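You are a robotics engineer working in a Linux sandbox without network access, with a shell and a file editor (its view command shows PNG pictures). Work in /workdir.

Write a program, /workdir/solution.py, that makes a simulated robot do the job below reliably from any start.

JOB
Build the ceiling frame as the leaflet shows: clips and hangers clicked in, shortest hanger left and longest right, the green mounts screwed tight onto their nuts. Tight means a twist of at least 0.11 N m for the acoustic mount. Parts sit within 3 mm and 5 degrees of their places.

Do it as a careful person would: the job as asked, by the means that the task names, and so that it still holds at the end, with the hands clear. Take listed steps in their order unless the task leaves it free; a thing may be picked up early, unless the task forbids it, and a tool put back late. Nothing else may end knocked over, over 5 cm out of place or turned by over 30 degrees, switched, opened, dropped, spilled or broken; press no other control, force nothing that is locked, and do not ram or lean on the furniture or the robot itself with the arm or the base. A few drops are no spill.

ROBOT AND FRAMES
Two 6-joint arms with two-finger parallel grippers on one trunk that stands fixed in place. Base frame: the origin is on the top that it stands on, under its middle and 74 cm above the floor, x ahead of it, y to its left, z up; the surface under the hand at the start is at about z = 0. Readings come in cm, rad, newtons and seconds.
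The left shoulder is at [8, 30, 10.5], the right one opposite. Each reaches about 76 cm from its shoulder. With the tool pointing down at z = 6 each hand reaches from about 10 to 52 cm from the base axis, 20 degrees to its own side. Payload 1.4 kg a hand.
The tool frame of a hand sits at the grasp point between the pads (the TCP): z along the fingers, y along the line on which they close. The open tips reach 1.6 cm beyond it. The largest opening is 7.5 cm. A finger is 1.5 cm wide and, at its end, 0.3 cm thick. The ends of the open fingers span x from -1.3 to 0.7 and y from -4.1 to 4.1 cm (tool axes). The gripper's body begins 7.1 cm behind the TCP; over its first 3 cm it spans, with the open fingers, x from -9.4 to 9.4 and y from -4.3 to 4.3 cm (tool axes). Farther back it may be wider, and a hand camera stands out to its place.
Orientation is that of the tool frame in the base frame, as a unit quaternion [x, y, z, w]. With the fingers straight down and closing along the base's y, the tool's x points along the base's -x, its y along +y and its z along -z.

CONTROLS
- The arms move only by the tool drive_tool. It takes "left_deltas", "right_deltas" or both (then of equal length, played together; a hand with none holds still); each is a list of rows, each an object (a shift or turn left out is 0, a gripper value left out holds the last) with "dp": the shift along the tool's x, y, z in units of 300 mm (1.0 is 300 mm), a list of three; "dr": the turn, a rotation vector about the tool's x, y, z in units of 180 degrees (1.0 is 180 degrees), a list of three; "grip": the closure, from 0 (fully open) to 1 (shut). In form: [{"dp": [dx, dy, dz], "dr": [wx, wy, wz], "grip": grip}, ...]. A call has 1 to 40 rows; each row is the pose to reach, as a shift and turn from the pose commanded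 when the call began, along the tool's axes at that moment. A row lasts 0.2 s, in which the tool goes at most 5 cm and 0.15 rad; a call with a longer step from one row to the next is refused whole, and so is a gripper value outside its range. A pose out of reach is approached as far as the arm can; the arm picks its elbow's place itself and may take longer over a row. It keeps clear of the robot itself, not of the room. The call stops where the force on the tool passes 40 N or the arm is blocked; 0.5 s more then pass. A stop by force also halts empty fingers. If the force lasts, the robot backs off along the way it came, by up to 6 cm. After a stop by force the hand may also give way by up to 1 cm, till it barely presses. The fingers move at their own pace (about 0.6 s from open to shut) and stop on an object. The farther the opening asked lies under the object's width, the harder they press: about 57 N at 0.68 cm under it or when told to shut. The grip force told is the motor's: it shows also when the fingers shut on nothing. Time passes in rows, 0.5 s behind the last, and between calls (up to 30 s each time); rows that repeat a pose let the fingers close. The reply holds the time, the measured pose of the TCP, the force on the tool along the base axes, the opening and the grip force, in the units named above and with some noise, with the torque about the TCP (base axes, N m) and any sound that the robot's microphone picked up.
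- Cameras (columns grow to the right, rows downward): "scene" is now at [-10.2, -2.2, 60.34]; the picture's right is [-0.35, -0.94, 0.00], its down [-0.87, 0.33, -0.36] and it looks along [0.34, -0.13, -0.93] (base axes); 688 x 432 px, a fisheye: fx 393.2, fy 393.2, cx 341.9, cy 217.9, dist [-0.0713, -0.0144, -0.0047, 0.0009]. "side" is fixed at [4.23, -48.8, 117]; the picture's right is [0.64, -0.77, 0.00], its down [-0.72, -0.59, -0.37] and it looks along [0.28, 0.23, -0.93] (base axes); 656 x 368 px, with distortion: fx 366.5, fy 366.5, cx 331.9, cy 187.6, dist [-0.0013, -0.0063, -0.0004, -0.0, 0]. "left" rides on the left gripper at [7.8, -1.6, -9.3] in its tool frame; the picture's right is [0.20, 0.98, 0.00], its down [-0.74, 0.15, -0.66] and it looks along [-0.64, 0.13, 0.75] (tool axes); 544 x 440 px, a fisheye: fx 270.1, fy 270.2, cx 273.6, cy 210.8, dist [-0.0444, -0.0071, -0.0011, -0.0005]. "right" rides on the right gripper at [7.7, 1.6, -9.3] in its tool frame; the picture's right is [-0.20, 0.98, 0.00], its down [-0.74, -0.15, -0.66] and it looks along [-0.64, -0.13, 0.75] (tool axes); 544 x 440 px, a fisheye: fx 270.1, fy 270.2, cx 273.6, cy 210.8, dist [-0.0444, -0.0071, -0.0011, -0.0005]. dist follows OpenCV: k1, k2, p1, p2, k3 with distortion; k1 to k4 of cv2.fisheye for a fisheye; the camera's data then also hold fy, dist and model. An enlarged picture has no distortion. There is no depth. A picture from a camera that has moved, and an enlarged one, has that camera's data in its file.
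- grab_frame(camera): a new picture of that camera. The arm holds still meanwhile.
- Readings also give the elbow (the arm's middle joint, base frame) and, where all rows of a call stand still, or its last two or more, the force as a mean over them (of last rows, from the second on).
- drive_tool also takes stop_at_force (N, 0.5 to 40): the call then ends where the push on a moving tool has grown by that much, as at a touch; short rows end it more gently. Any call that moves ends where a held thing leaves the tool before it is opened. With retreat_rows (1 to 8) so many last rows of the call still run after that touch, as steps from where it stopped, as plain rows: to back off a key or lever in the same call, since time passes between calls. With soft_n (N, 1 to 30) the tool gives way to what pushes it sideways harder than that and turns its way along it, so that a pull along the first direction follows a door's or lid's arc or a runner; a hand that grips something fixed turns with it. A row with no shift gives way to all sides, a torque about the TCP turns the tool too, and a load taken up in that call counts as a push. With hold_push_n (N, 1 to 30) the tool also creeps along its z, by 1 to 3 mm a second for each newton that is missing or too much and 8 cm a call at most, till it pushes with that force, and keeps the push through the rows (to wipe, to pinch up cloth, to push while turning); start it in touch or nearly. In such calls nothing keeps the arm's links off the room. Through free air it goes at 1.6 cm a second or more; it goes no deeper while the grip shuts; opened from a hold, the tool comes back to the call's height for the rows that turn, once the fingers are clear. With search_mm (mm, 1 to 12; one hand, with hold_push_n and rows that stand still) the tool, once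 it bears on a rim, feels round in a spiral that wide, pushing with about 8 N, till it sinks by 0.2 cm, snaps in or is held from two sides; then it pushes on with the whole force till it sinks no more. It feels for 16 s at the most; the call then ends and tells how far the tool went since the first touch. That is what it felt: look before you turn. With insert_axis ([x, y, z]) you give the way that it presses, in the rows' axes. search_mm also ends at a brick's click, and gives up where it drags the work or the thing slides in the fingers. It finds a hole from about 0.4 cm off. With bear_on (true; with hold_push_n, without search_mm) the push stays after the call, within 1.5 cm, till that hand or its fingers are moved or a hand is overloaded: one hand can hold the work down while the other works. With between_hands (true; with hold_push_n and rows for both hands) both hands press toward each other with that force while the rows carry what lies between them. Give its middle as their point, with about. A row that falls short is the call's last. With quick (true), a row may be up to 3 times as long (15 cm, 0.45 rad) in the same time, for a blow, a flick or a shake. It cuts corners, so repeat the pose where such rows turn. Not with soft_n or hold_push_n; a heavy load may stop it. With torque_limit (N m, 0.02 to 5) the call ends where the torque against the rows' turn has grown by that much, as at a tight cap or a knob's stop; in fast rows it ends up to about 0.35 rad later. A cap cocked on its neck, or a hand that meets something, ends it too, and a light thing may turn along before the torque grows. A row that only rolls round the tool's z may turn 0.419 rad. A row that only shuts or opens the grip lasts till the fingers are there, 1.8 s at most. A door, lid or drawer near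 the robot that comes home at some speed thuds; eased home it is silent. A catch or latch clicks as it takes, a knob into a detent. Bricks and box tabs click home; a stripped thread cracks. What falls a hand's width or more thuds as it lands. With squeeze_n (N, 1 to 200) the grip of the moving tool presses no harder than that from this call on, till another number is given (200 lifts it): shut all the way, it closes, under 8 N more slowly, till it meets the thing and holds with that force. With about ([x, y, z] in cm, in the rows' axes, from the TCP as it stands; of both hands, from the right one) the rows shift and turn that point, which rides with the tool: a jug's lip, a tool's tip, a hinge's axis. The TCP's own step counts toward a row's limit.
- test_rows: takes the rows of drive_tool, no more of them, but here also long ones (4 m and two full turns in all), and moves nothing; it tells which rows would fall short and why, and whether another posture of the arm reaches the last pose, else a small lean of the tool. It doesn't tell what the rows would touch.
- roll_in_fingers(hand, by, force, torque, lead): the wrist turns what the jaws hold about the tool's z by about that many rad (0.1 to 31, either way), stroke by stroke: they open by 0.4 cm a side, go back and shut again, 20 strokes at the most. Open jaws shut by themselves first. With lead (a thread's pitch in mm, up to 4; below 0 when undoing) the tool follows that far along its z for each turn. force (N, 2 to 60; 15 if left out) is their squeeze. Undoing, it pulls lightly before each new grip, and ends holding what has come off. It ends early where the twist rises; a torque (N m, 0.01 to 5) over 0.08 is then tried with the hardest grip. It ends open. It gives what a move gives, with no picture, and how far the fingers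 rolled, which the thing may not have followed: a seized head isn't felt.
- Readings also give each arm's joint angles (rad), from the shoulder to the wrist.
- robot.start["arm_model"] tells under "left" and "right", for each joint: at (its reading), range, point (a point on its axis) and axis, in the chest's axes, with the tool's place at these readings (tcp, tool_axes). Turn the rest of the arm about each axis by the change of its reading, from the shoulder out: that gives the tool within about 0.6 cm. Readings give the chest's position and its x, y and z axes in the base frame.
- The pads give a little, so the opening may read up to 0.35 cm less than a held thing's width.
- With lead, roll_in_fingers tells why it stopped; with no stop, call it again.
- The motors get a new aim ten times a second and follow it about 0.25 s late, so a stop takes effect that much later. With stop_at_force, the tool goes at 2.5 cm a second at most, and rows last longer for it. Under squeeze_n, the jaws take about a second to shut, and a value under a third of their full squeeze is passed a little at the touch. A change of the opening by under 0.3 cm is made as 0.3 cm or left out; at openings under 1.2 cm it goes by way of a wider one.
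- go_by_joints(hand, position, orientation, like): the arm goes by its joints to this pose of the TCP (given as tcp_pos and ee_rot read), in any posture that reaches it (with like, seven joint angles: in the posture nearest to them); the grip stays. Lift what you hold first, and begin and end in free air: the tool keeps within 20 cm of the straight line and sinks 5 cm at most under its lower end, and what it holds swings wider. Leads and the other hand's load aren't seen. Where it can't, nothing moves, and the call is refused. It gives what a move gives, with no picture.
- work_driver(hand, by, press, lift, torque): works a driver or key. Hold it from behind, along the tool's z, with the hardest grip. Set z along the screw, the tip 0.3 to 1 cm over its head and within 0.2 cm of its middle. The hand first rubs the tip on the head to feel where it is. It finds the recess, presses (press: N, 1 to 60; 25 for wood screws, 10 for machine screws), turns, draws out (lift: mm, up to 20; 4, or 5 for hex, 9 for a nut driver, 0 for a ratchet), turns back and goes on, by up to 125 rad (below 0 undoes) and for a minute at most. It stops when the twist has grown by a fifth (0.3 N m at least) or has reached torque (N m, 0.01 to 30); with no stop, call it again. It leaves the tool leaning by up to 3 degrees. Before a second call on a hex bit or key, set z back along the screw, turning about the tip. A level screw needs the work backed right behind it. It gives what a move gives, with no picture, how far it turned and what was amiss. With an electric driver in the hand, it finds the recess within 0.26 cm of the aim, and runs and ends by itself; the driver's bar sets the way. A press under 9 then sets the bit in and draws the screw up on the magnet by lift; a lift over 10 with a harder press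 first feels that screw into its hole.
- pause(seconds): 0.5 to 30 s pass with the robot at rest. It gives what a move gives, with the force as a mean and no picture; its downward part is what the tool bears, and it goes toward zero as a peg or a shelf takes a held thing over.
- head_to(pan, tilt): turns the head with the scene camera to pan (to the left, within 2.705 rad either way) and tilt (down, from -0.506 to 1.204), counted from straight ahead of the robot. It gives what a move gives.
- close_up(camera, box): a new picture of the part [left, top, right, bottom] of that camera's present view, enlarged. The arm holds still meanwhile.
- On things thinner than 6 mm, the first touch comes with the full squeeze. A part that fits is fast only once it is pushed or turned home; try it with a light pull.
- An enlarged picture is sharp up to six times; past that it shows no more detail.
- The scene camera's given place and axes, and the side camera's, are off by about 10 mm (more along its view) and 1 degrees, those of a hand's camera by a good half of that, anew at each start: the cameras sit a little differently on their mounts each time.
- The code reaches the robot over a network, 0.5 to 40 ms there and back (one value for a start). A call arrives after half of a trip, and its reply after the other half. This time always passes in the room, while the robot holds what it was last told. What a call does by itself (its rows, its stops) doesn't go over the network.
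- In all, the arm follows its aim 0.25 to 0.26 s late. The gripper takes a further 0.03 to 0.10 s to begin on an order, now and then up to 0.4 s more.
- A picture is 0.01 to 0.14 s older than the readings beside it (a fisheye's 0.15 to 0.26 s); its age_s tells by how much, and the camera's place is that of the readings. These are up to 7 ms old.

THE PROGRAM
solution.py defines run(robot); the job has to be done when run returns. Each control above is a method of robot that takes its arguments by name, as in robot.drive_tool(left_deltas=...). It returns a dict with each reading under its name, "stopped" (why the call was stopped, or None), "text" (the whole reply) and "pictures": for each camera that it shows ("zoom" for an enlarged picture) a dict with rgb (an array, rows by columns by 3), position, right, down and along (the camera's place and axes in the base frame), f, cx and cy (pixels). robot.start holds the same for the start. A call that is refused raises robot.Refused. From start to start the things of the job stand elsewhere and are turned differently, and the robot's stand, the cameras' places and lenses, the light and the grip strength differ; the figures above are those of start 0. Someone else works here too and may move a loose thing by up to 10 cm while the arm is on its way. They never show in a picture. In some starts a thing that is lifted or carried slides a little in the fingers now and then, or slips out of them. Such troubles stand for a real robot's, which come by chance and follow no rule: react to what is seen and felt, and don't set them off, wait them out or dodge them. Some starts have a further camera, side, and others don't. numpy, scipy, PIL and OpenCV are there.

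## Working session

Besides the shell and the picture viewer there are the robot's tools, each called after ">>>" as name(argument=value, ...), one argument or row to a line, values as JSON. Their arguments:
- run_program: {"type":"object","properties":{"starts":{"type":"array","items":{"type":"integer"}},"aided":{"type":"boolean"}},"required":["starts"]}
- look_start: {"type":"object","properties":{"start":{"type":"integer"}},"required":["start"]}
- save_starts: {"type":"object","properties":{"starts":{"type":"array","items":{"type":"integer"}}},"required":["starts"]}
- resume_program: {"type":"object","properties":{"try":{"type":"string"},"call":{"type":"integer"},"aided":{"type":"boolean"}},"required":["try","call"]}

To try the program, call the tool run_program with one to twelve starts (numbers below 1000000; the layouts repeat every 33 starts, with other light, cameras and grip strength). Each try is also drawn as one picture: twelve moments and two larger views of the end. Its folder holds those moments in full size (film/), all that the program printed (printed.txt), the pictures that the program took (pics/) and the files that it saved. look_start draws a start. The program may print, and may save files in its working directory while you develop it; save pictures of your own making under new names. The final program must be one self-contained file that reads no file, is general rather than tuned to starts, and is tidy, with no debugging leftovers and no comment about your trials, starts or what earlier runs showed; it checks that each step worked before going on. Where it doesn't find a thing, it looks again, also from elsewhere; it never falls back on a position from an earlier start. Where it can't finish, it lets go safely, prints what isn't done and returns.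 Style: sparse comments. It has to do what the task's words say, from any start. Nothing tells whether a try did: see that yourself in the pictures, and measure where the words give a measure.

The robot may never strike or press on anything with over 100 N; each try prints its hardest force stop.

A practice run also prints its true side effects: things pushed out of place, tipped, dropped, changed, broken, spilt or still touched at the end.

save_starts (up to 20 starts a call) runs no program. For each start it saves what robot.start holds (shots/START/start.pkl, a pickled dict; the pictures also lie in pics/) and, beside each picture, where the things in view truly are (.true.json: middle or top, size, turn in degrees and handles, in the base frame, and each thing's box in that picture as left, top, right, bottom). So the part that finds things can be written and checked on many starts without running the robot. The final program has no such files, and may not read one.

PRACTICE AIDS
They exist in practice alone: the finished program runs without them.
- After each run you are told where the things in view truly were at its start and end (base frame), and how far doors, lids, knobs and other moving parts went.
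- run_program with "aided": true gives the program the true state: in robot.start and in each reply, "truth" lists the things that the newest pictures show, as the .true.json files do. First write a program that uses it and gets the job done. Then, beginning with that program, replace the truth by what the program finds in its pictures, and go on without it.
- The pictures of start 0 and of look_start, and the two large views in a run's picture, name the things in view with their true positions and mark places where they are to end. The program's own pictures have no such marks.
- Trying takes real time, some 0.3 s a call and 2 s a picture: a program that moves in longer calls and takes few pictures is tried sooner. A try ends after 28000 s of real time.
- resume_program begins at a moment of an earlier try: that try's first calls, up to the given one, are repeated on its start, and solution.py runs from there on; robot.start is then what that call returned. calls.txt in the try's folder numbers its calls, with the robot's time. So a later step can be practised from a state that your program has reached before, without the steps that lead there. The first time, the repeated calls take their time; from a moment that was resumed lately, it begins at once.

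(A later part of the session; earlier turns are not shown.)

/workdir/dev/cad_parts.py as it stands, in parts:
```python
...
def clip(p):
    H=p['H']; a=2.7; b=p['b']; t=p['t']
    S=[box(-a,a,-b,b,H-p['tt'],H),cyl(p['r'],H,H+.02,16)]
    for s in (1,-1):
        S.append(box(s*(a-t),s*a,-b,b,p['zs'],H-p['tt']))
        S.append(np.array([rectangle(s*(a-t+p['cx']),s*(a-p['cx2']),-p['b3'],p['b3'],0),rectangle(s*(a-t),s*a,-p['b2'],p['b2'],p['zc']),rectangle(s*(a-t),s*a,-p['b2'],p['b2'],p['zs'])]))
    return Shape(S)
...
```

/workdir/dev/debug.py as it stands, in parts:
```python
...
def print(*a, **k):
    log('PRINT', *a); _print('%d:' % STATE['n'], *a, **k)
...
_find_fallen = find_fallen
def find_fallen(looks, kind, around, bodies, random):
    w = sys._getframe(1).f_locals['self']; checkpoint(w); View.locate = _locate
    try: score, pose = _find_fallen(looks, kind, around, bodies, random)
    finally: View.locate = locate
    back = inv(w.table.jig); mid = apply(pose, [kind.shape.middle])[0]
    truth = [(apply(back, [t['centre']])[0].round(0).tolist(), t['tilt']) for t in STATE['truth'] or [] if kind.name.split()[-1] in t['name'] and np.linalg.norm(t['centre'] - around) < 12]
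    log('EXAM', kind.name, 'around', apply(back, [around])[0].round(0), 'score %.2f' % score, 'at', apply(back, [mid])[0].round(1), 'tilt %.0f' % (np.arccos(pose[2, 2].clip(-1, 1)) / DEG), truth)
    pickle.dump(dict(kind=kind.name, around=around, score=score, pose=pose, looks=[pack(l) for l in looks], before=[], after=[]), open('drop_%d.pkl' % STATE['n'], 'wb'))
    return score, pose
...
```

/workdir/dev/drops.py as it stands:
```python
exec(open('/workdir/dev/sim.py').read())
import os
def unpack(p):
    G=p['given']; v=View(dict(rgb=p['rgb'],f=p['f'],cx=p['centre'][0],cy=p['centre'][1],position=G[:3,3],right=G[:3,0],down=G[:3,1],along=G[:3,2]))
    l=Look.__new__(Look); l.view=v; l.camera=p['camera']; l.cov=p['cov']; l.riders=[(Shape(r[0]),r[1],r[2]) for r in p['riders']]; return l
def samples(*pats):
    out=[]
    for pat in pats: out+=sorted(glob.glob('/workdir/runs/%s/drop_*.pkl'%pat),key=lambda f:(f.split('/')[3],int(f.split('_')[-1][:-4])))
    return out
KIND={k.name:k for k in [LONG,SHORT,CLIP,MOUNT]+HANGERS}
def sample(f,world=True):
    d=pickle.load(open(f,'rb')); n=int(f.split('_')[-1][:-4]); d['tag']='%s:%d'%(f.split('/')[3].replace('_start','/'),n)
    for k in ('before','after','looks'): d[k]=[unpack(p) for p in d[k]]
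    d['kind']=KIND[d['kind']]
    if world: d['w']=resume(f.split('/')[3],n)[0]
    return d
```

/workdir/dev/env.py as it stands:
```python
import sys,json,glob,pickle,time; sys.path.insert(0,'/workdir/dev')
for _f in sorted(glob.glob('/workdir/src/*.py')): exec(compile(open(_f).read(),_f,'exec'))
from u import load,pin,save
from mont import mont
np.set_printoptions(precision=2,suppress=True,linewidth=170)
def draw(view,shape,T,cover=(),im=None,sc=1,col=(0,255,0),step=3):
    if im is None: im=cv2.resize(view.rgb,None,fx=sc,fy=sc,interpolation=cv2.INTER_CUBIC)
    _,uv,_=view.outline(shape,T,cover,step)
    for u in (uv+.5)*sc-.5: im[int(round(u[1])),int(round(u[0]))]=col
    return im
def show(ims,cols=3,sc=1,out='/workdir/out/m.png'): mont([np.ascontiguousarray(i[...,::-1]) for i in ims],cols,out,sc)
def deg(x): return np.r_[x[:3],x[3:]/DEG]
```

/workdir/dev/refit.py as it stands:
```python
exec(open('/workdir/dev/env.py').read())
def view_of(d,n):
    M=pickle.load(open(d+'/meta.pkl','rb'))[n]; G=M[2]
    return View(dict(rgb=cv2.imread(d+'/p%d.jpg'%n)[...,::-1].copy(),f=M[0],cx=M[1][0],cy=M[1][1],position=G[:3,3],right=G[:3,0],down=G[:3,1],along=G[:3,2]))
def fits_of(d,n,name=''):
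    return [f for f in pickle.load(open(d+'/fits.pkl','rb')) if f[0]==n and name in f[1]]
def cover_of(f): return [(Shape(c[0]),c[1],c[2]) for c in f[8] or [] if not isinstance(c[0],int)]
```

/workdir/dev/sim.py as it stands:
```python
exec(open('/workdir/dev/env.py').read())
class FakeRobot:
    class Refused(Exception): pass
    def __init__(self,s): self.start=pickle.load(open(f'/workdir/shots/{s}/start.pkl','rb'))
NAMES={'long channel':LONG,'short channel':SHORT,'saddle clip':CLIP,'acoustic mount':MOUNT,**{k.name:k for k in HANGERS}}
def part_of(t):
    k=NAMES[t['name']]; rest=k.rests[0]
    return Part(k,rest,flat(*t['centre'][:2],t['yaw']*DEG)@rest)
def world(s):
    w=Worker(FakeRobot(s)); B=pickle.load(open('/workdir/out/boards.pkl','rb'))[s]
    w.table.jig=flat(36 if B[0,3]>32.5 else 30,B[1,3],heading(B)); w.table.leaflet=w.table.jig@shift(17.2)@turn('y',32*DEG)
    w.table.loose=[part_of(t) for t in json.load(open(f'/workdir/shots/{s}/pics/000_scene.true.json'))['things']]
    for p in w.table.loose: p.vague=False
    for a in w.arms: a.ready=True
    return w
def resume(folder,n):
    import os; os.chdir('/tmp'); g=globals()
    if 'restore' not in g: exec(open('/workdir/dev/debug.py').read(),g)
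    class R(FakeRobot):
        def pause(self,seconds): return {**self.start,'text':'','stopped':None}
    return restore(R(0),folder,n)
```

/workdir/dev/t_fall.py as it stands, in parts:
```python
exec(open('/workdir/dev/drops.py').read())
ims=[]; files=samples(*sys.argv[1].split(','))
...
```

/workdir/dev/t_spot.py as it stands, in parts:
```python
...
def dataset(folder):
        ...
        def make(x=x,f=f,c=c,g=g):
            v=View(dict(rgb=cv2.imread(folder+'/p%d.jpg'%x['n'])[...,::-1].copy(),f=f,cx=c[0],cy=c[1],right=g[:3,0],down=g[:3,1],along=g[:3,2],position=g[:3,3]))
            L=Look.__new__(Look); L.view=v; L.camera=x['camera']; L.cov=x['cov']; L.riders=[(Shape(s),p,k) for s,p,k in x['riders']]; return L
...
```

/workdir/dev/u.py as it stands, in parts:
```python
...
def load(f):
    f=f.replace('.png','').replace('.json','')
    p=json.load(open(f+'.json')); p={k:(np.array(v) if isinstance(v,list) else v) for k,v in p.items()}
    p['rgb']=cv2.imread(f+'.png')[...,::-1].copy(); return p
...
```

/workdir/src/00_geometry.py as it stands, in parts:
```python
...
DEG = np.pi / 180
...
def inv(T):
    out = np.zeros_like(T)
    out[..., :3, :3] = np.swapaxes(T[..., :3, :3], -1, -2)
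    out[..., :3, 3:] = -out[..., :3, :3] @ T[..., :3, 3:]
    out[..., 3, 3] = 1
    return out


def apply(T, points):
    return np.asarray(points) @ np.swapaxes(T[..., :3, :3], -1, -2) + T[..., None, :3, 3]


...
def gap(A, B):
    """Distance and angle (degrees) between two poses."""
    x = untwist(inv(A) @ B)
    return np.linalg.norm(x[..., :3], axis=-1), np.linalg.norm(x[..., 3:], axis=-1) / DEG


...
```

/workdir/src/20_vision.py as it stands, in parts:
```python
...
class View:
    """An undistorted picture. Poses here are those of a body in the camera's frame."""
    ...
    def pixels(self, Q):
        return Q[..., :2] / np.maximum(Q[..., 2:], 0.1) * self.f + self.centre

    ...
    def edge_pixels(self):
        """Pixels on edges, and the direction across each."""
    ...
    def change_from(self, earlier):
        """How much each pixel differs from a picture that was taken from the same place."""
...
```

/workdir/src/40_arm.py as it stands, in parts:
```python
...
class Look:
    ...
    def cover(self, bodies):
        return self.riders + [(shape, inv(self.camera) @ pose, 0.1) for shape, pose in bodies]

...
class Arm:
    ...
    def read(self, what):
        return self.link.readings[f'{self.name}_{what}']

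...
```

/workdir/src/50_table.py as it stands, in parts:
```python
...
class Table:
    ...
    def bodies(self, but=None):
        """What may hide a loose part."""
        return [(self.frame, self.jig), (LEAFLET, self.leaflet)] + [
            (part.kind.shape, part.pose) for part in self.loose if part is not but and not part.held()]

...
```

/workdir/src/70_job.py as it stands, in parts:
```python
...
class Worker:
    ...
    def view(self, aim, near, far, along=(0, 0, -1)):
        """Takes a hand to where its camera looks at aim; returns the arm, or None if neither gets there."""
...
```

```bash
cd /workdir; for s in 18 23; do echo == $s; grep "EXAM\|CHANGES\|PRINT\|KNOWN" runs/044_start$s/log.txt | sed 's/  */ /g; s/\.0\b//g' | cut -c1-190 | head -48; done
```

```text
== 18
 130 222 KNOWN sch(32,6) mmo(48,5) ccl(49,-58) lch(27,-39) sch(36,16) sch(30,25) mmo(61,15) mmo(60,24) mha(50,32) ccl(16,-69) ccl(51,-72) lch(40,-48) ccl(38,-57) ccl(35,-68) ccl(14,-52) lha(
 451 657.8 PRINT INJECTED clip [ 8. -13. 10.]
 454 661.8 PRINT Setback: the clip is gone
 458 666.5 CHANGES [([43, -28, 4], 0.326), ([27, -38, 2], 0.034), ([50, -70, 2], 0.026), ([26, -6, 4], 0.01), ([27, -110, 2], 0.015)]
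 465 679.8 EXAM clip around [ 7. -12. 4.] score 0.07 at [ 7.7 -12.4 4.5] tilt 160 [([8, -13, 4], 22)]
 473 705.3 EXAM clip around [ 8. -13. 9.] score 0.09 at [ 7.8 -12.7 4.8] tilt 145 [([8, -13, 4], 22)]
 481 729.3 EXAM clip around [ -9. -22. 2.] score 0.05 at [-10. -16.2 5.4] tilt 147 [([-7, -11, 4], 0)]
 489 745.8 EXAM clip around [ 14. -54. 2.] score 0.18 at [ 14.9 -55.3 1.3] tilt 1 [([12, -42, 2], 0), ([14, -56, 2], 0)]
 499 773.7 EXAM clip around [ 6. -9. 4.] score 0.12 at [ 9.9 -5.1 4.6] tilt 136 [([8, -13, 4], 22)]
 507 797.5 EXAM clip around [ 6. -12. 4.] score 0.06 at [ 7.5 -12.3 4.6] tilt 149 [([8, -13, 4], 22)]
 554 857.3 EXAM clip around [ 6. -9. 4.] score 0.11 at [ 6.6 -5. 3.4] tilt 174 [([8, -13, 4], 22)]
 562 883.2 EXAM clip around [ 6. -9. 4.] score 0.10 at [ 7.2 -5. 4.6] tilt 178 [([8, -13, 4], 22)]
 570 904.8 EXAM clip around [-3. -9. 4.] score 0.08 at [ -3.9 -10. 5.3] tilt 176 [([-7, -11, 4], 0), ([-7, -1, 4], 0), ([8, -13, 4], 22)]
 578 931.3 EXAM clip around [ 9. -3. 4.] score 0.08 at [ 6.9 -5.4 4.6] tilt 167 [([8, -13, 4], 22)]
 587 949.6 CHANGES [([43, -28, 4], 0.37), ([31, -27, 4], 0.261), ([30, -17, 4], 0.206), ([41, -16, 4], 0.161), ([55, -23, 2], 0.064)]
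 594 962 EXAM clip around [ 7. -12. 4.] score 0.08 at [ 10.2 -12.9 4.8] tilt 137 [([8, -13, 4], 22)]
 602 986.3 EXAM clip around [ 8. -13. 9.] score 0.10 at [ 13.3 -10.6 8.3] tilt 155 [([8, -13, 4], 22)]
 610 1009.8 EXAM clip around [ -5. -11. 4.] score 0.08 at [ -3.7 -10. 6.4] tilt 159 [([-7, -11, 4], 0), ([-7, -1, 4], 0)]
 618 1028.4 EXAM clip around [-6. -1. 4.] score 0.15 at [-7.4 -5.3 3.5] tilt 179 [([-7, -11, 4], 0), ([-7, -1, 4], 0), ([-7, 10, 4], 0)]
 626 1054.1 EXAM clip around [ 9. -12. 4.] score 0.31 at [ 8.4 -12.8 3.8] tilt 24 [([8, -13, 4], 22)]
 634 1077.1 EXAM clip around [-6. -9. 4.] score 0.08 at [-3.9 -9. 6.9] tilt 172 [([-7, -11, 4], 0), ([-7, -1, 4], 0)]
 642 1104.9 EXAM clip around [6. 3. 4.] score 0.13 at [9.8 5.9 4.6] tilt 136 []
 658 1137.9 EXAM clip around [ 9. -15. 4.] score 0.08 at [ 8.1 -13. 5.2] tilt 157 [([8, -13, 4], 22)]
 666 1162.7 EXAM clip around [-3. 3. 4.] score 0.13 at [-8.1 -0.3 3. ] tilt 165 [([-7, -1, 4], 0), ([-7, 10, 4], 0)]
 678 1193.1 EXAM clip around [ -6. -12. 4.] score 0.13 at [ -8.7 -10.3 4.2] tilt 137 [([-7, -11, 4], 0), ([-7, -1, 4], 0)]
 686 1220.8 EXAM clip around [9. 6. 4.] score 0.10 at [6.4 5.8 2.7] tilt 177 []
 689 1236.6 CHANGES [([43, -28, 4], 0.335), ([41, -16, 4], 0.091), ([55, -23, 2], 0.062), ([71, -26, 2], 0.077), ([23, -34, 4], 0.056)]
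 696 1249.8 EXAM clip around [ 7. -12. 4.] score 0.07 at [ 8.7 -13.3 4.4] tilt 149 [([8, -13, 4], 22)]
 704 1276.9 EXAM clip around [ 8. -13. 9.] score 0.16 at [ 12.3 -10.4 12.6] tilt 163 [([8, -13, 4], 22)]
 712 1304.9 EXAM clip around [5. 0. 4.] score 0.12 at [11.3 5.8 2.8] tilt 171 []
 720 1324.9 EXAM clip around [-13. -17. 4.] score 0.02 at [-10.7 -13.2 4.9] tilt 52 [([-7, -11, 4], 0)]
 728 1349.6 EXAM clip around [ 12. -12. 4.] score 0.15 at [ 7.6 -12.5 4.4] tilt 27 [([8, -13, 4], 22)]
 736 1373.3 EXAM clip around [-6. 3. 4.] score 0.17 at [-8.4 -0.1 3.9] tilt 158 [([-7, -1, 4], 0), ([-7, 10, 4], 0)]
 744 1392.6 EXAM clip around [ -6. -15. 4.] score 0.09 at [-3.7 -9.7 6.5] tilt 162 [([-7, -11, 4], 0)]
 755 1424.1 EXAM clip around [9. 6. 4.] score 0.12 at [5.8 5.8 3.3] tilt 176 []
 763 1451.5 EXAM clip around [ 12. -12. 4.] score 0.13 at [ 8.4 -13.1 5.1] tilt 161 [([8, -13, 4], 22)]
 771 1468.9 EXAM clip around [-6. 9. 4.] score 0.14 at [-7.9 5.5 5. ] tilt 177 [([-7, -1, 4], 0), ([-7, 10, 4], 0)]
 779 1489.2 EXAM clip around [ -9. -12. 4.] score 0.15 at [-8.3 -9.8 3.9] tilt 146 [([-7, -11, 4], 0), ([-7, -1, 4], 0)]
 792 1503.7 KNOWN mmo(48,5) ccl(49,-58) mmo(61,15) mmo(60,24) mha(50,32) ccl(51,-72) lha(17,36) sha(38,39) missing ['clip']
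 885 1633.2 PRINT Setback: the clip does not go in
 942 1714.6 EXAM clip around [ 8. -13. 9.] score 0.08 at [ 8.2 -12.6 4.1] tilt 163 [([8, -13, 4], 22)]
 950 1733.2 KNOWN mmo(48,5) mmo(61,15) mmo(60,24) mha(50,32) lha(17,36) sha(38,39) ccl(54,-29) missing []
 967 1762.3 PRINT Setback: the clip is gone
 972 1769.2 CHANGES [([68, -36, 2], 0.163), ([54, -35, 2], 0.135), ([61, -23, 2], 0.13), ([85, -41, 2], 0.136), ([57, -12, 2], 0.067)]
 979 1775.4 EXAM clip around [-15. -21. 2.] score -0.42 at [-10.5 -13.8 2.6] tilt 122 []
 987 1798.9 EXAM clip around [ 20. -15. 3.] score 0.20 at [ 21.1 -13.1 6.1] tilt 128 []
 995 1821.9 EXAM clip around [ -2. -33. 2.] score 0.03 at [ 1. -27.4 3.9] tilt 49 []
1003 1843.1 EXAM clip around [ 9. -57. 2.] score 0.04 at [ 8.3 -58.8 7.3] tilt 76 []
== 23
 104 151.3 KNOWN sch(30,8) mmo(46,7) ccl(40,-60) lch(45,-49) lch(32,-40) sch(35,16) lha(20,32) sch(33,23) sha(35,37) mmo(67,20) mmo(60,13) mha(55,24) ccl(18,-68) ccl(12,-57) ccl(20,-53) ccl(
 189 270.9 PRINT INJECTED short channel [ 2. 7. 11.]
 192 274.9 PRINT Setback: the short channel is gone
 196 280.3 CHANGES [([37, -8, 4], 0.188), ([36, -58, 2], 0.013), ([140, -12, 2], 0.023), ([132, -105, 2], 0.025), ([148, 72, 2], 0.018)]
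 203 285.9 EXAM short channel around [1. 9. 4.] score 0.64 at [3.1 7.8 4.6] tilt 4 [([7, -0, 2], 0), ([3, 8, 4], 4)]
 203 285.9 KNOWN mmo(46,7) ccl(40,-60) sch(35,16) lha(20,32) sch(33,23) sha(35,37) mmo(67,20) mmo(60,13) mha(55,24) ccl(18,-68) ccl(12,-57) ccl(20,-53) ccl(28,-66) ccl(45,-69) sch(39,-9) mis
 462 671 PRINT INJECTED clip [7. 0. 9.]
 465 674.9 PRINT Setback: the clip is gone
 469 680.1 CHANGES [([43, -18, 4], 0.345), ([40, -55, 2], 0.048), ([45, -32, 4], 0.017), ([23, -6, 2], 0.01), ([-2, -45, 2], 0.02)]
 476 693 EXAM clip around [ 7. -1. 4.] score 0.08 at [ 8.5 -0.2 6.4] tilt 167 [([7, -2, 4], 16), ([7, -11, 4], 0)]
 484 720 EXAM clip around [ 7. -0. 8.] score 0.10 at [ 7. -1.5 5.7] tilt 164 [([7, -2, 4], 16), ([7, -11, 4], 0)]
 492 745 EXAM clip around [ 4. -39. 2.] score 0.05 at [ 2.2 -40.3 4.1] tilt 50 []
 500 766.8 EXAM clip around [ 9. -16. 4.] score 0.11 at [ 8.5 -10.3 6.2] tilt 176 [([7, -11, 4], 0)]
 508 791.6 EXAM clip around [6. 0. 4.] score 0.10 at [ 8.8 -0.8 4.7] tilt 169 [([7, -2, 4], 16), ([7, -11, 4], 0)]
 516 817.4 EXAM clip around [6. 0. 4.] score 0.09 at [ 8.8 -1.1 4.7] tilt 169 [([7, -2, 4], 16), ([7, -11, 4], 0)]
 524 842.6 EXAM clip around [6. 0. 4.] score 0.09 at [ 8.2 -1.9 6. ] tilt 135 [([7, -2, 4], 16), ([7, -11, 4], 0)]
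 572 901.5 EXAM clip around [ 3. -6. 4.] score 0.07 at [ 7.1 -4.3 7.5] tilt 167 [([-7, -11, 4], 0), ([-7, -0, 4], 0), ([7, -2, 4], 16), ([7, -11, 4], 0)]
 580 919.9 EXAM clip around [6. 9. 4.] score 0.11 at [10.1 6.2 3.6] tilt 175 [([7, -2, 4], 16)]
 588 944.5 EXAM clip around [ 6. -9. 4.] score 0.13 at [ 9.2 -10.1 4.5] tilt 126 [([7, -2, 4], 16), ([7, -11, 4], 0)]
 596 970.2 EXAM clip around [-3. 6. 4.] score 0.06 at [-2.3 9.6 4.7] tilt 153 [([-7, 10, 4], 0), ([-7, -0, 4], 0)]
 604 996.5 EXAM clip around [9. 9. 4.] score 0.11 at [10.4 5.1 3.2] tilt 177 [([7, -2, 4], 16)]
 607 1011.1 CHANGES [([43, -18, 4], 0.348), ([43, -2, 4], 0.039), ([44, -32, 4], 0.036), ([62, -29, 2], 0.037), ([63, -21, 2], 0.032)]
 614 1023.6 EXAM clip around [ 7. -1. 4.] score 0.11 at [ 7.3 -1.7 5.6] tilt 164 [([7, -2, 4], 16), ([7, -11, 4], 0)]
 622 1050.5 EXAM clip around [ 7. -0. 8.] score 0.13 at [ 8.1 -1.8 6.1] tilt 135 [([7, -2, 4], 16), ([7, -11, 4], 0)]
 630 1075 EXAM clip around [ 6. 15. 4.] score 0.05 at [ 5.8 14.5 3.1] tilt 172 []
 638 1100.5 EXAM clip around [ 8. -15. 4.] score 0.10 at [ 7.9 -10.1 6. ] tilt 152 [([7, -11, 4], 0)]
 646 1122.1 EXAM clip around [-6. -6. 4.] score 0.03 at [-2.8 -9.9 5. ] tilt 148 [([-7, -11, 4], 0), ([-7, -0, 4], 0)]
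 654 1148.4 EXAM clip around [ 9. -9. 4.] score 0.09 at [ 11.1 -10.1 5.1] tilt 169 [([7, -2, 4], 16), ([7, -11, 4], 0)]
 662 1175.5 EXAM clip around [-3. 9. 4.] score 0.22 at [-7.1 10.2 3.1] tilt 11 [([-7, 10, 4], 0), ([-7, -0, 4], 0)]
 672 1207.5 EXAM clip around [9. 9. 4.] score 0.09 at [10.3 5.7 3.2] tilt 176 [([7, -2, 4], 16)]
 680 1231.5 EXAM clip around [-6. -9. 4.] score 0.13 at [ -3.5 -10.3 5.7] tilt 160 [([-7, -11, 4], 0), ([-7, -0, 4], 0)]
 688 1259.1 EXAM clip around [12. -9. 4.] score 0.14 at [ 8.6 -10.2 5. ] tilt 169 [([7, -2, 4], 16), ([7, -11, 4], 0)]
 702 1289.2 EXAM clip around [-9. 6. 4.] score 0.15 at [-10.6 10.8 3.3] tilt 177 [([-7, 10, 4], 0), ([-7, -0, 4], 0)]
 705 1304.9 CHANGES [([43, -18, 4], 0.351), ([41, -2, 4], 0.075), ([46, -9, 4], 0.06), ([28, -2, 4], 0.065), ([47, -32, 4], 0.052)]
 712 1318.8 EXAM clip around [ 7. -1. 4.] score 0.09 at [ 6.8 -1.6 6. ] tilt 163 [([7, -2, 4], 16), ([7, -11, 4], 0)]
 720 1347.4 EXAM clip around [ 7. -0. 8.] score 0.10 at [ 7.1 -1.7 5.5] tilt 163 [([7, -2, 4], 16), ([7, -11, 4], 0)]
 728 1377.8 EXAM clip around [ 5. 14. 4.] score 0.06 at [ 5.3 14.7 2.7] tilt 178 []
 736 1396.7 EXAM clip around [10. 8. 4.] score 0.09 at [7.9 5.4 3.5] tilt 178 [([7, -2, 4], 16)]
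 744 1423.8 EXAM clip around [ 9. 12. 4.] score 0.11 at [10.6 5. 3.2] tilt 177 []
 752 1449.9 EXAM clip around [ 6. -12. 4.] score 0.10 at [ 8.5 -10.8 4.5] tilt 164 [([7, -2, 4], 16), ([7, -11, 4], 0)]
 760 1470.6 EXAM clip around [-6. -9. 4.] score 0.12 at [-11. -11.3 3.5] tilt 152 [([-7, -11, 4], 0), ([-7, -0, 4], 0)]
 768 1489.7 EXAM clip around [-6. 12. 4.] score 0.18 at [-3.5 10.2 5.3] tilt 0 [([-7, 10, 4], 0)]
 776 1516.6 EXAM clip around [12. -0. 4.] score 0.10 at [ 8.4 -1.4 4.4] tilt 169 [([7, -2, 4], 16), ([7, -11, 4], 0)]
 796 1548.4 EXAM clip around [-9. -3. 4.] score 0.13 at [-7.8 -5.2 4.8] tilt 169 [([-7, -11, 4], 0), ([-7, -0, 4], 0)]
 804 1575.8 EXAM clip around [ 9. 12. 4.] score 0.11 at [8.7 6.2 6. ] tilt 118 []
 804 1575.8 KNOWN mmo(46,7) lha(20,32) sha(35,37) mmo(67,20) mmo(60,13) mha(55,24) ccl(45,-69) missing ['clip']
 867 1680.8 EXAM clip around [ 7. -0. 8.] score 0.10 at [ 8.8 -2.7 5.2] tilt 131 [([7, 10, 4], 0), ([7, -2, 4], 16), ([7, -11, 4], 0)]
 875 1708.6 EXAM clip around [6. 0. 4.] score 0.08 at [9. 5. 6.4] tilt 161 [([7, 10, 4], 0), ([7, -2, 4], 16), ([7, -11, 4], 0)]
```

```bash
cd /workdir && cat > dev/t_exam.py <<'EOF'
# t_exam.py run:n,n,... [redo]  draws saved (or recomputed) results of examine
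exec(open('/workdir/dev/drops.py').read())
ims=[]; redo=len(sys.argv)>2
for spec in sys.argv[1].split():
  run,ns=spec.split(':')
  for n in ns.split(','):
    d=sample('/workdir/runs/%s/drop_%s.pkl'%(run,n)); w=d['w']; kind=d['kind']; View.locate=_locate
    looks=d['looks'][:3]; t=time.time(); around=d['around'] if 'around' in d else d['spot']+(-1.6,.8,0)
    sc,pose=_find_fallen(looks,kind,around,w.table.bodies(),np.random.default_rng(0)) if redo else (d['score'],d['pose'])
    mid=apply(inv(w.table.jig)@pose,[kind.shape.middle])[0]
    print(kind.name,'t %.0f'%(time.time()-t),'score %.2f'%sc,'at',mid.round(1),'tilt %.0f'%(np.arccos(pose[2,2].clip(-1,1))/DEG),'was %.2f'%d.get('score',0))
    for l in looks:
        im=draw(l.view,kind.shape,inv(l.camera)@pose,l.cover(w.table.bodies()),step=2)
        if redo and sys.argv[2]=='e':
            uv=l.view.edge_pixels()[0]; im[uv[:,1],uv[:,0]]=(255,0,0)
        ims.append(cv2.resize(im,(520,520) if len(sys.argv[1].split(','))<3 else (270,270),interpolation=cv2.INTER_AREA))
show(ims,3 if len(sys.argv[1].split(','))<3 else 6,1)
EOF
python3 dev/t_exam.py '044_start18:465 044_start23:476' e
```

```text
465: clip t 7 score 0.25 at [  8.6 -12.8   3.6] tilt 22 was 0.07
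476: clip t 7 score 0.10 at [ 8.7 -1.   5. ] tilt 169 was 0.08
```

View /workdir/out/m.png

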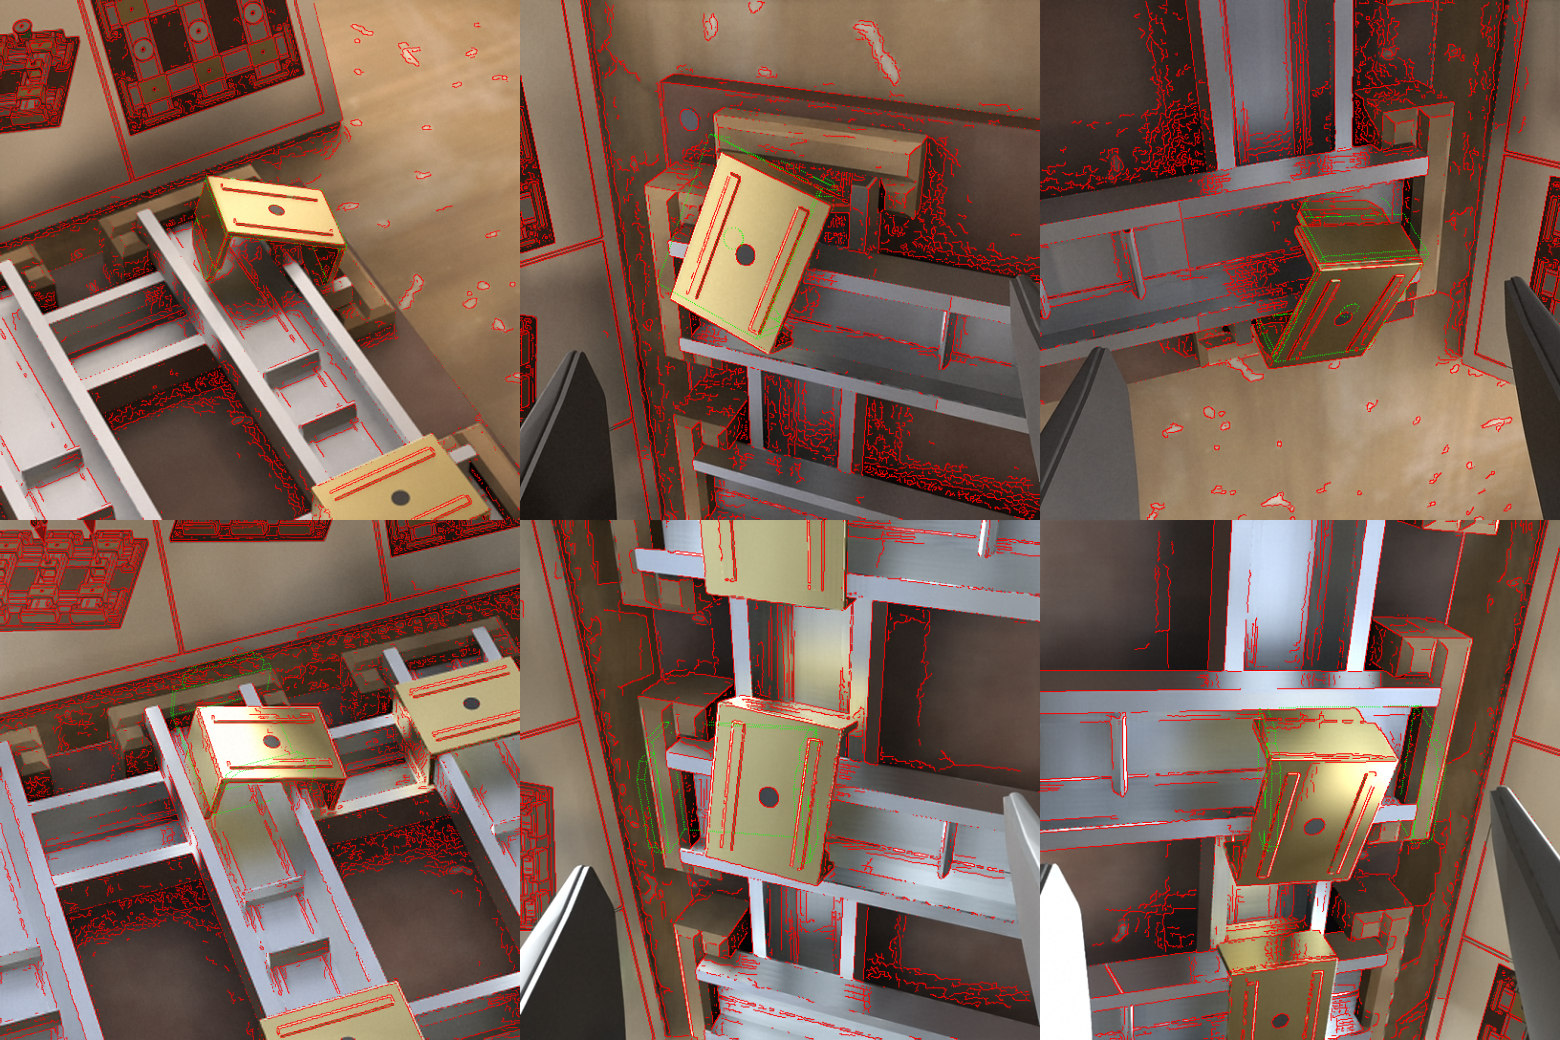

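```bash
cd /workdir && grep "EXAM\|CHANGES\|PRINT\|KNOWN\|HOP" runs/044_start18/log.txt | awk '$1>1003' | grep -v "EXAM clip.*score 0.[01]" | sed 's/  */ /g; s/\.0\b//g' | cut -c1-170 | awk '$1<1400 || $1>1500' | awk '$1<1620||$1>1950' | head -70
```

```text
1017 1871.5 EXAM clip around [ 12. -12. 4.] score 0.30 at [ 8.6 -12.8 3.5] tilt 22 [([8, -13, 4], 22)]
1091 2009.1 CHANGES [([69, -36, 2], 0.174), ([62, -24, 2], 0.153), ([54, -35, 2], 0.139), ([73, -17, 2], 0.099), ([45, -6, 4], 0.101)]
1141 2137.1 EXAM clip around [ 9. -12. 4.] score 0.30 at [ 8.5 -12.8 3.7] tilt 24 [([8, -13, 4], 22), ([7, -1, 4], 0)]
1182 2241.4 CHANGES [([68, -36, 2], 0.157), ([54, -34, 2], 0.128), ([62, -23, 2], 0.116), ([84, -41, 2], 0.13), ([53, -12, 2], 0.058)]
1197 2280.1 EXAM clip around [ 20. -15. 3.] score 0.20 at [ 21.3 -13.3 5. ] tilt 169 []
1245 2414.8 EXAM clip around [ 12. -12. 4.] score 0.36 at [ 8.6 -12.9 3.5] tilt 22 [([8, -13, 4], 22)]
1245 2414.8 KNOWN mmo(48,5) mmo(61,15) mmo(60,24) mha(50,32) lha(17,36) sha(38,39) ccl(45,-29) missing []
1246 2423.8 HOP clip right [ 44.7 -29.2 3.5] lean 8 to [ 44.4 -31. 5. ] lean 8 w 4.2 rough spot cost 0.9
1269 2460.7 CHANGES [([44, -29, 4], 0.33), ([31, -28, 4], 0.089), ([45, -18, 4], 0.139), ([68, -36, 2], 0.158), ([62, -23, 2], 0.12)]
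1284 2492.6 EXAM clip around [-17. -31. 3.] score 0.62 at [-18. -30.3 1.3] tilt 1 [([-18, -31, 2], 0)]
1284 2492.6 KNOWN mmo(48,5) mmo(61,15) mmo(60,24) mha(50,32) lha(17,36) sha(38,39) ccl(18,-47) missing []
1285 2499.8 HOP clip right [ 18.1 -46.6 1.5] lean 36 to [ 42.6 -26.8 4.9] lean 36 w 5.4 PLACE cost 4.4
1295 2512.2 HOP clip right [ 18. -46.8 1.5] lean 36 to [ 42.6 -26.8 4.9] lean 36 w 5.4 PLACE cost 3.7
1322 2548.7 HOP short hanger left [38. 38.5 1.3] lean 2 to [33.5 27.6 2.5] lean 2 w 1 spot cost 10.3
1335 2566.2 HOP short hanger left [38.5 38.5 1.3] lean 2 to [34.2 29.5 2.5] lean 2 w 1 spot cost 10.2
1351 2586.2 HOP short hanger left [34.9 31.7 1.3] lean 38 to [13.4 2.7 6.9] lean 52 w 1 spot cost 7.6
1360 2597.6 HOP short hanger left [34.8 32. 1.3] lean 38 to [17.3 -5.3 6.9] lean 52 w 1 spot cost 6.8
1373 2615.2 HOP short hanger right [16.7 -6.5 3.8] lean 12 to [35.9 -5.8 10.3] lean 12 w 1 PLACE cost 3.2
1384 2633.8 HOP short hanger right [16.9 -6.2 3.8] lean 12 to [35.9 -5.8 10.3] lean 12 w 1 PLACE cost 3
1501 2802.7 HOP long hanger left [18. 36.1 1.1] lean 36 to [11.6 -9.7 7.6] lean 60 w 0.6 spot cost 7.3
1514 2822.2 HOP long hanger right [ 11. -10.9 5.8] lean 12 to [ 35.9 -26.8 14.3] lean 12 w 1 PLACE cost 3.3
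1524 2839.9 HOP long hanger right [ 11.3 -10.8 5.8] lean 12 to [ 35.9 -26.8 14.3] lean 12 w 1 PLACE cost 3
1525 2842.3 PRINT INJECTED long hanger [-1. -9. 18.]
1528 2846.6 PRINT Setback: the long hanger is gone
1532 2851.3 CHANGES [([37, -31, 4], 0.192), ([19, 33, 2], 0.063), ([97, 88, 2], 0.063)]
1539 2862 EXAM long hanger around [ 1. -15. 4.] score 0.32 at [ 1.5 -15.3 4.3] tilt 135 [([2, -16, 4], 134)]
1547 2882.7 EXAM long hanger around [-0. -9. 12.] score 0.14 at [-3.3 -8.7 3.2] tilt 95 [([-0, -1, 8], 0), ([2, -16, 4], 134)]
1556 2920.8 EXAM long hanger around [-17. 49. 2.] score 0.02 at [-16.9 54.7 5.5] tilt 86 []
1556 2920.8 KNOWN mmo(48,5) mmo(61,15) mmo(60,24) lha(38,-32) missing []
1557 2930.2 HOP long hanger right [ 37.5 -31.5 4.3] lean 11 to [ 21.4 -47.6 2.2] lean 25 w 0.6 spot cost 12.7
1567 2947.6 HOP long hanger right [ 37.6 -31.9 4. ] lean 10 to [22.3 15.2 2.2] lean 25 w 0.6 spot cost 12.1
1580 2968.8 HOP long hanger left [22.1 14.6 1.3] lean 39 to [16. 5.5 7.6] lean 60 w 0.6 spot cost 9
1590 2986.5 HOP long hanger left [21.9 14.6 1.3] lean 39 to [24.9 6.7 7.6] lean 60 w 0.6 spot cost 7.9
1603 3005.1 HOP long hanger right [26.3 6.2 5.8] lean 24 to [ 35.7 -26.8 14.2] lean 24 w 1 PLACE cost 3.5
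1613 3022.1 HOP long hanger right [25.7 6.5 5.8] lean 24 to [ 35.7 -26.8 14.2] lean 24 w 1 PLACE cost 3.2
1953 3654 HOP mount right [21.4 5.3 1.5] lean 16 to [ 35.9 -16.4 15. ] lean 16 w 3.8 PLACE cost 3.2
1964 3672.1 HOP mount right [21.2 5.3 1.5] lean 16 to [ 35.9 -16.4 15. ] lean 16 w 3.8 PLACE cost 3
1965 3674.3 PRINT INJECTED mount [-3. 7. 18.]
1968 3678.5 PRINT Setback: the mount is gone
1972 3684.2 CHANGES [([29, -11, 4], 0.232), ([58, 14, 2], 0.146), ([21, -44, 2], 0.091), ([33, -49, 2], 0.06), ([39, -25, 4], 0.018)]
1979 3690.4 EXAM mount around [-7. 5. 4.] score 0.41 at [-7.5 5. 4.1] tilt 122 [([-0, 10, 11], 0), ([-7, 4, 4], 121)]
1979 3690.4 KNOWN mmo(29,-11) missing []
1980 3701.9 HOP mount right [ 28.6 -11.2 4.1] lean 31 to [ 23.7 -57.4 3.5] lean 40 w 3.2 spot cost 17.1
1987 3718.2 PRINT Setback: the right hand has met something
1988 3719.3 HOP mount right [ 28.9 -11.4 3.7] lean 13 to [ 27.6 -11.1 5.4] lean 13 w 3.2 rough spot cost 2.9
1992 3732.9 HOP mount right [ 29.2 -11.1 4.1] lean 36 to [ 14.8 -59.9 3.8] lean 8 w 3.2 spot cost 16.7
1995 3739.4 HOP mount left [ 29.1 -10.8 3.8] lean 29 to [38. 9.8 3.7] lean 24 w 3.2 spot cost 16.6
2006 3764.3 HOP mount left [ 29.4 -10.6 3.8] lean 30 to [44.6 10.4 3.7] lean 24 w 3.2 spot cost 16
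2007 3768.9 PRINT INJECTED mount [ 0. 11. 21.]
2010 3773.1 PRINT Setback: the mount is gone
2014 3779.6 CHANGES [([45, -6, 4], 0.336), ([30, -16, 4], 0.301), ([29, -7, 4], 0.244), ([37, -17, 4], 0.23), ([30, -27, 4], 0.246)]
2021 3788.5 EXAM mount around [ 9. 10. 4.] score 0.11 at [9.5 9.7 6. ] tilt 56 [([-0, 10, 11], 0)]
2029 3808.7 EXAM mount around [ 1. 11. 19.] score 0.35 at [ 0.6 10.7 14.5] tilt 179 [([-0, 10, 11], 0), ([1, 10, 14], 180)]
2037 3827.1 EXAM mount around [-6. -0. 4.] score 0.27 at [-7. 0.5 3.5] tilt 98 []
2045 3852.8 EXAM mount around [-7. 9. 4.] score 0.12 at [-9.9 10.2 4.7] tilt 119 [([-0, 10, 11], 0)]
2045 3852.8 KNOWN mmo(37,-6) missing []
2046 3862.2 HOP mount left [36.7 -5.5 14.5] lean 56 to [24.9 21.6 2.3] lean 41 w 3.2 spot cost 12.8
2056 3881.1 HOP mount left [36.8 -5.6 14.1] lean 56 to [26.6 35.4 2.3] lean 41 w 3.2 spot cost 11.1
2069 3901.9 HOP mount left [27.1 33.6 1.7] lean 35 to [25.3 13.2 3.3] lean 48 w 3.8 spot cost 7.5
2078 3918.1 HOP mount left [26.7 33.8 1.7] lean 35 to [26.8 7.4 3.3] lean 48 w 3.8 spot cost 6.8
2091 3935.7 HOP mount right [27.6 7.5 1.5] lean 16 to [ 35.9 -16.3 15. ] lean 16 w 3.8 PLACE cost 3.3
2101 3952.2 HOP mount right [27.5 7.3 1.5] lean 16 to [ 35.9 -16.3 15. ] lean 16 w 3.8 PLACE cost 3
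2182 4155.4 PRINT The ceiling frame is built.
```

```bash
cd /workdir && cat > /tmp/ribs.py <<'EOF'
exec(open('/workdir/dev/refit.py').read())
ims=[]
for d in ('runs/044_start23','runs/042_start55'):
    F=[f for f in pickle.load(open(d+'/fits.pkl','rb')) if f[1]=='clip' and f[2]>0.62 and f[8] is not None]
    F.sort(key=lambda f:f[6][2,3]+10*f[6][2,2])
    for f in F[:40:20]:
        v=view_of(d,f[0]); x,y=np.meshgrid(np.arange(-3,3,.01),np.arange(-2.5,2.5,.01))
        uv=v.pixels(apply(f[6],np.dstack([x,y,np.full(x.shape,3.07)]))).astype('f4')
        im=cv2.remap(v.rgb,uv[...,0],uv[...,1],cv2.INTER_CUBIC)
        for k in range(0,600,50): im[:8 if k%100 else 16,k]=(255,0,0)
        for k in range(0,500,50): im[k,:16 if k%100 else 8]=(255,0,0)
        ims.append(im); print(inv(f[6])[:3,3])
d='runs/044_start18'
for a,b in ((None,587),(None,2014)):
    M=pickle.load(open(d+'/meta.pkl','rb')); a=max(n for n in M if n<b and abs(M[n][0]-M[b][0])<1 and gap(M[n][2],M[b][2])[1]<.3); print(a,b)
    c=view_of(d,b).change_from(view_of(d,a)); ims.append(np.hstack([cv2.resize(i[170:520,170:520],(300,300)) for i in (view_of(d,a).rgb,view_of(d,b).rgb)]))
show(ims,2,1)
EOF
python3 /tmp/ribs.py
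```

```text
[-1.97 -7.51 12.08]
[-2.48 -8.63 13.28]
[ 1.28  7.81 11.07]
[ 0.66  8.12 13.15]
458 587
1972 2014
```

View /workdir/out/m.png

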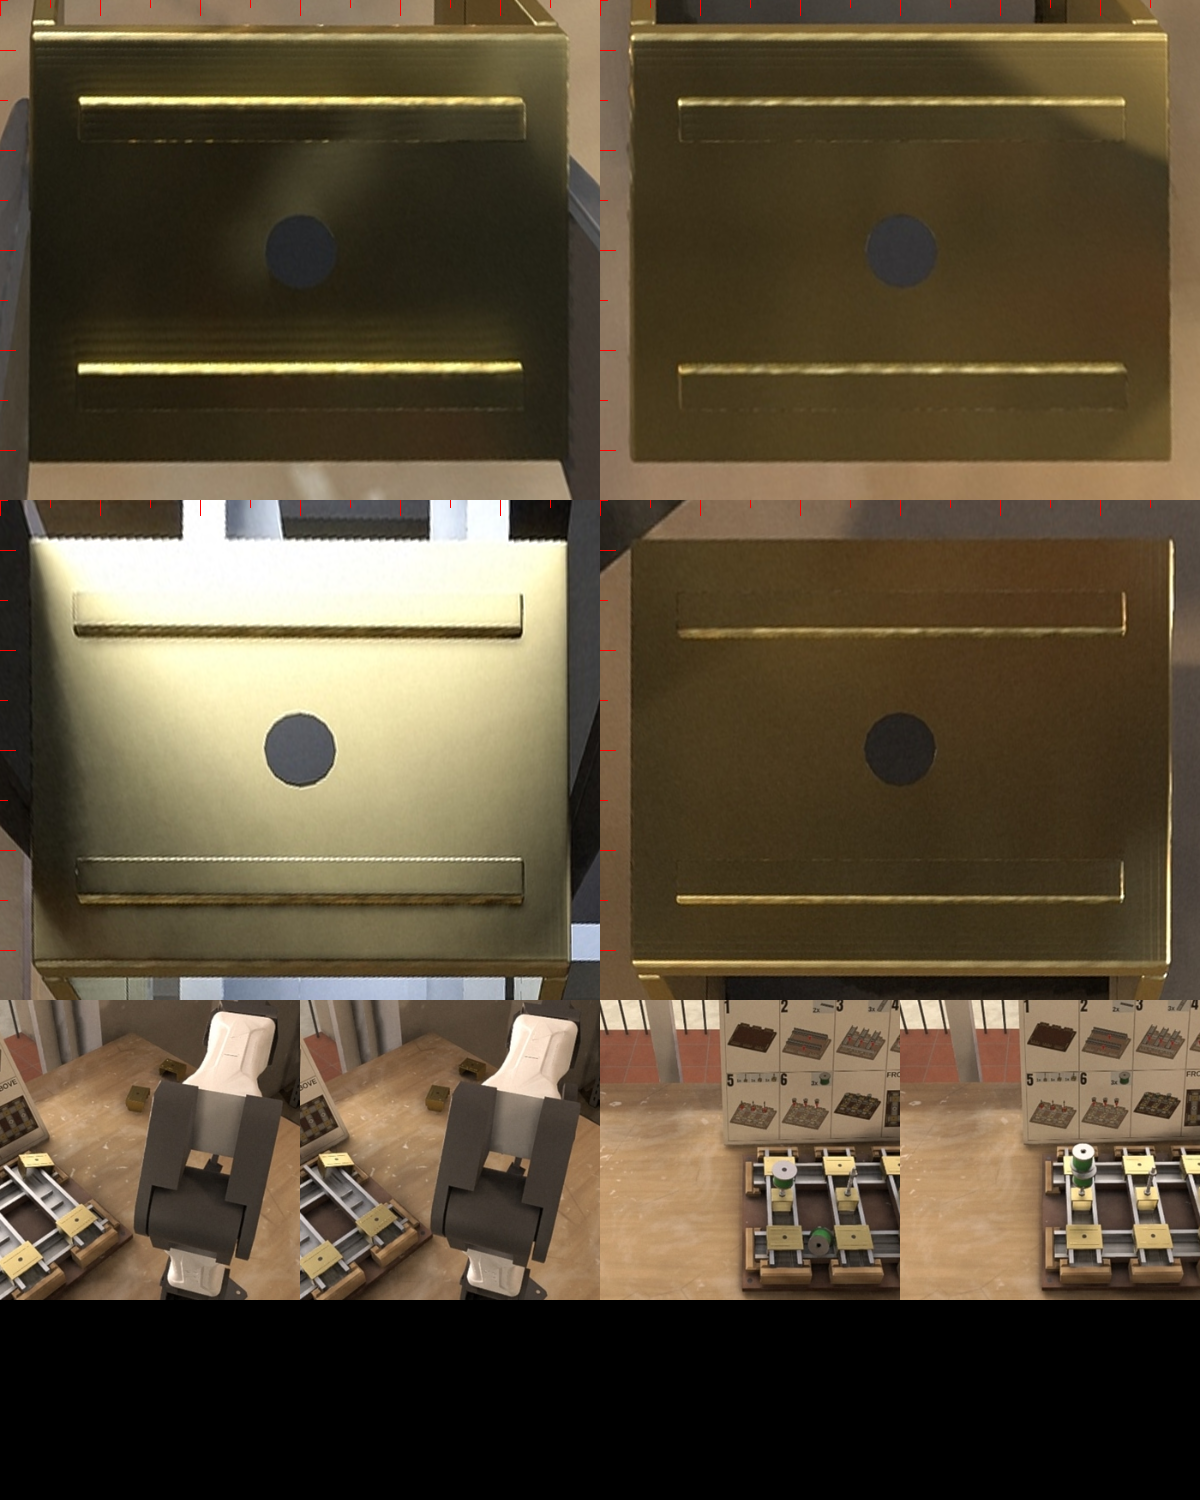

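```bash
cd /workdir && cat > dev/t_chg.py <<'EOF'
exec(open('/workdir/dev/drops.py').read())
import re
def variants(new,old):
    u,v=np.meshgrid(*map(np.arange,new.rgb.shape[1::-1]))
    rays=np.dstack([u-new.centre[0],v-new.centre[1],np.full(u.shape,new.f)])
    at=old.pixels(rays@new.given[:3,:3].T@old.given[:3,:3]).astype('f4')
    was=cv2.remap(old.log,at[...,0],at[...,1],cv2.INTER_LINEAR,borderMode=cv2.BORDER_REPLICATE)
    A=np.minimum(new.change_from(old),.5)
    def g(l): return np.sqrt(sum((cv2.Sobel(l,cv2.CV_32F,d,1-d)/4)**2 for d in (0,1)).sum(2))
    B=np.clip(g(new.log)-1.5*cv2.dilate(g(was),None)-.04,0,.3)
    d=new.log-was; C=np.clip(g(d)-0.7*cv2.dilate(np.minimum(g(was),g(new.log)),None)-.04,0,.3)
    chroma=lambda l:l-l.mean(2,keepdims=True)
    E=np.minimum(np.linalg.norm(np.maximum(np.maximum(chroma(new.log)-cv2.dilate(chroma(was),None),cv2.erode(chroma(was),None)-chroma(new.log)),0),axis=2),.3)
    return A,B,C,E
ims=[]
for d,ns in (('runs/044_start18',(458,587,689,1269,1532,1972,2014)),('runs/044_start23',(196,607,705))):
    M=pickle.load(open(d+'/meta.pkl','rb'))
    for b in ns:
        first=[n for n in M if n<b and abs(M[n][0]-M[b][0])<1 and gap(M[n][2],M[b][2])[1]<.3][0]
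        new=view_of(d,b) if 'view_of' in globals() else None
        G=M[b][2]; mk=lambda n:View(dict(rgb=cv2.imread(d+'/p%d.jpg'%n)[...,::-1].copy(),f=M[n][0],cx=M[n][1][0],cy=M[n][1][1],position=M[n][2][:3,3],right=M[n][2][:3,0],down=M[n][2][:3,1],along=M[n][2][:3,2]))
        new,old=mk(b),mk(first)
        if b in eval(sys.argv[1]):
            ims.append(cv2.resize(new.rgb[100:600,100:600],(320,320)))
            for X,k in zip(variants(new,old),(700,3000,2000,3000)):
                X=cv2.GaussianBlur(X.astype('f4'),(0,0),9)[100:600,100:600]; ims.append(cv2.resize(cv2.applyColorMap((X*k).clip(0,255).astype('u1'),cv2.COLORMAP_INFERNO)[...,::-1],(320,320)))
show(ims,5,1)
EOF
python3 dev/t_chg.py '(587,1269,2014,705)'
```

```text
(no output)
```

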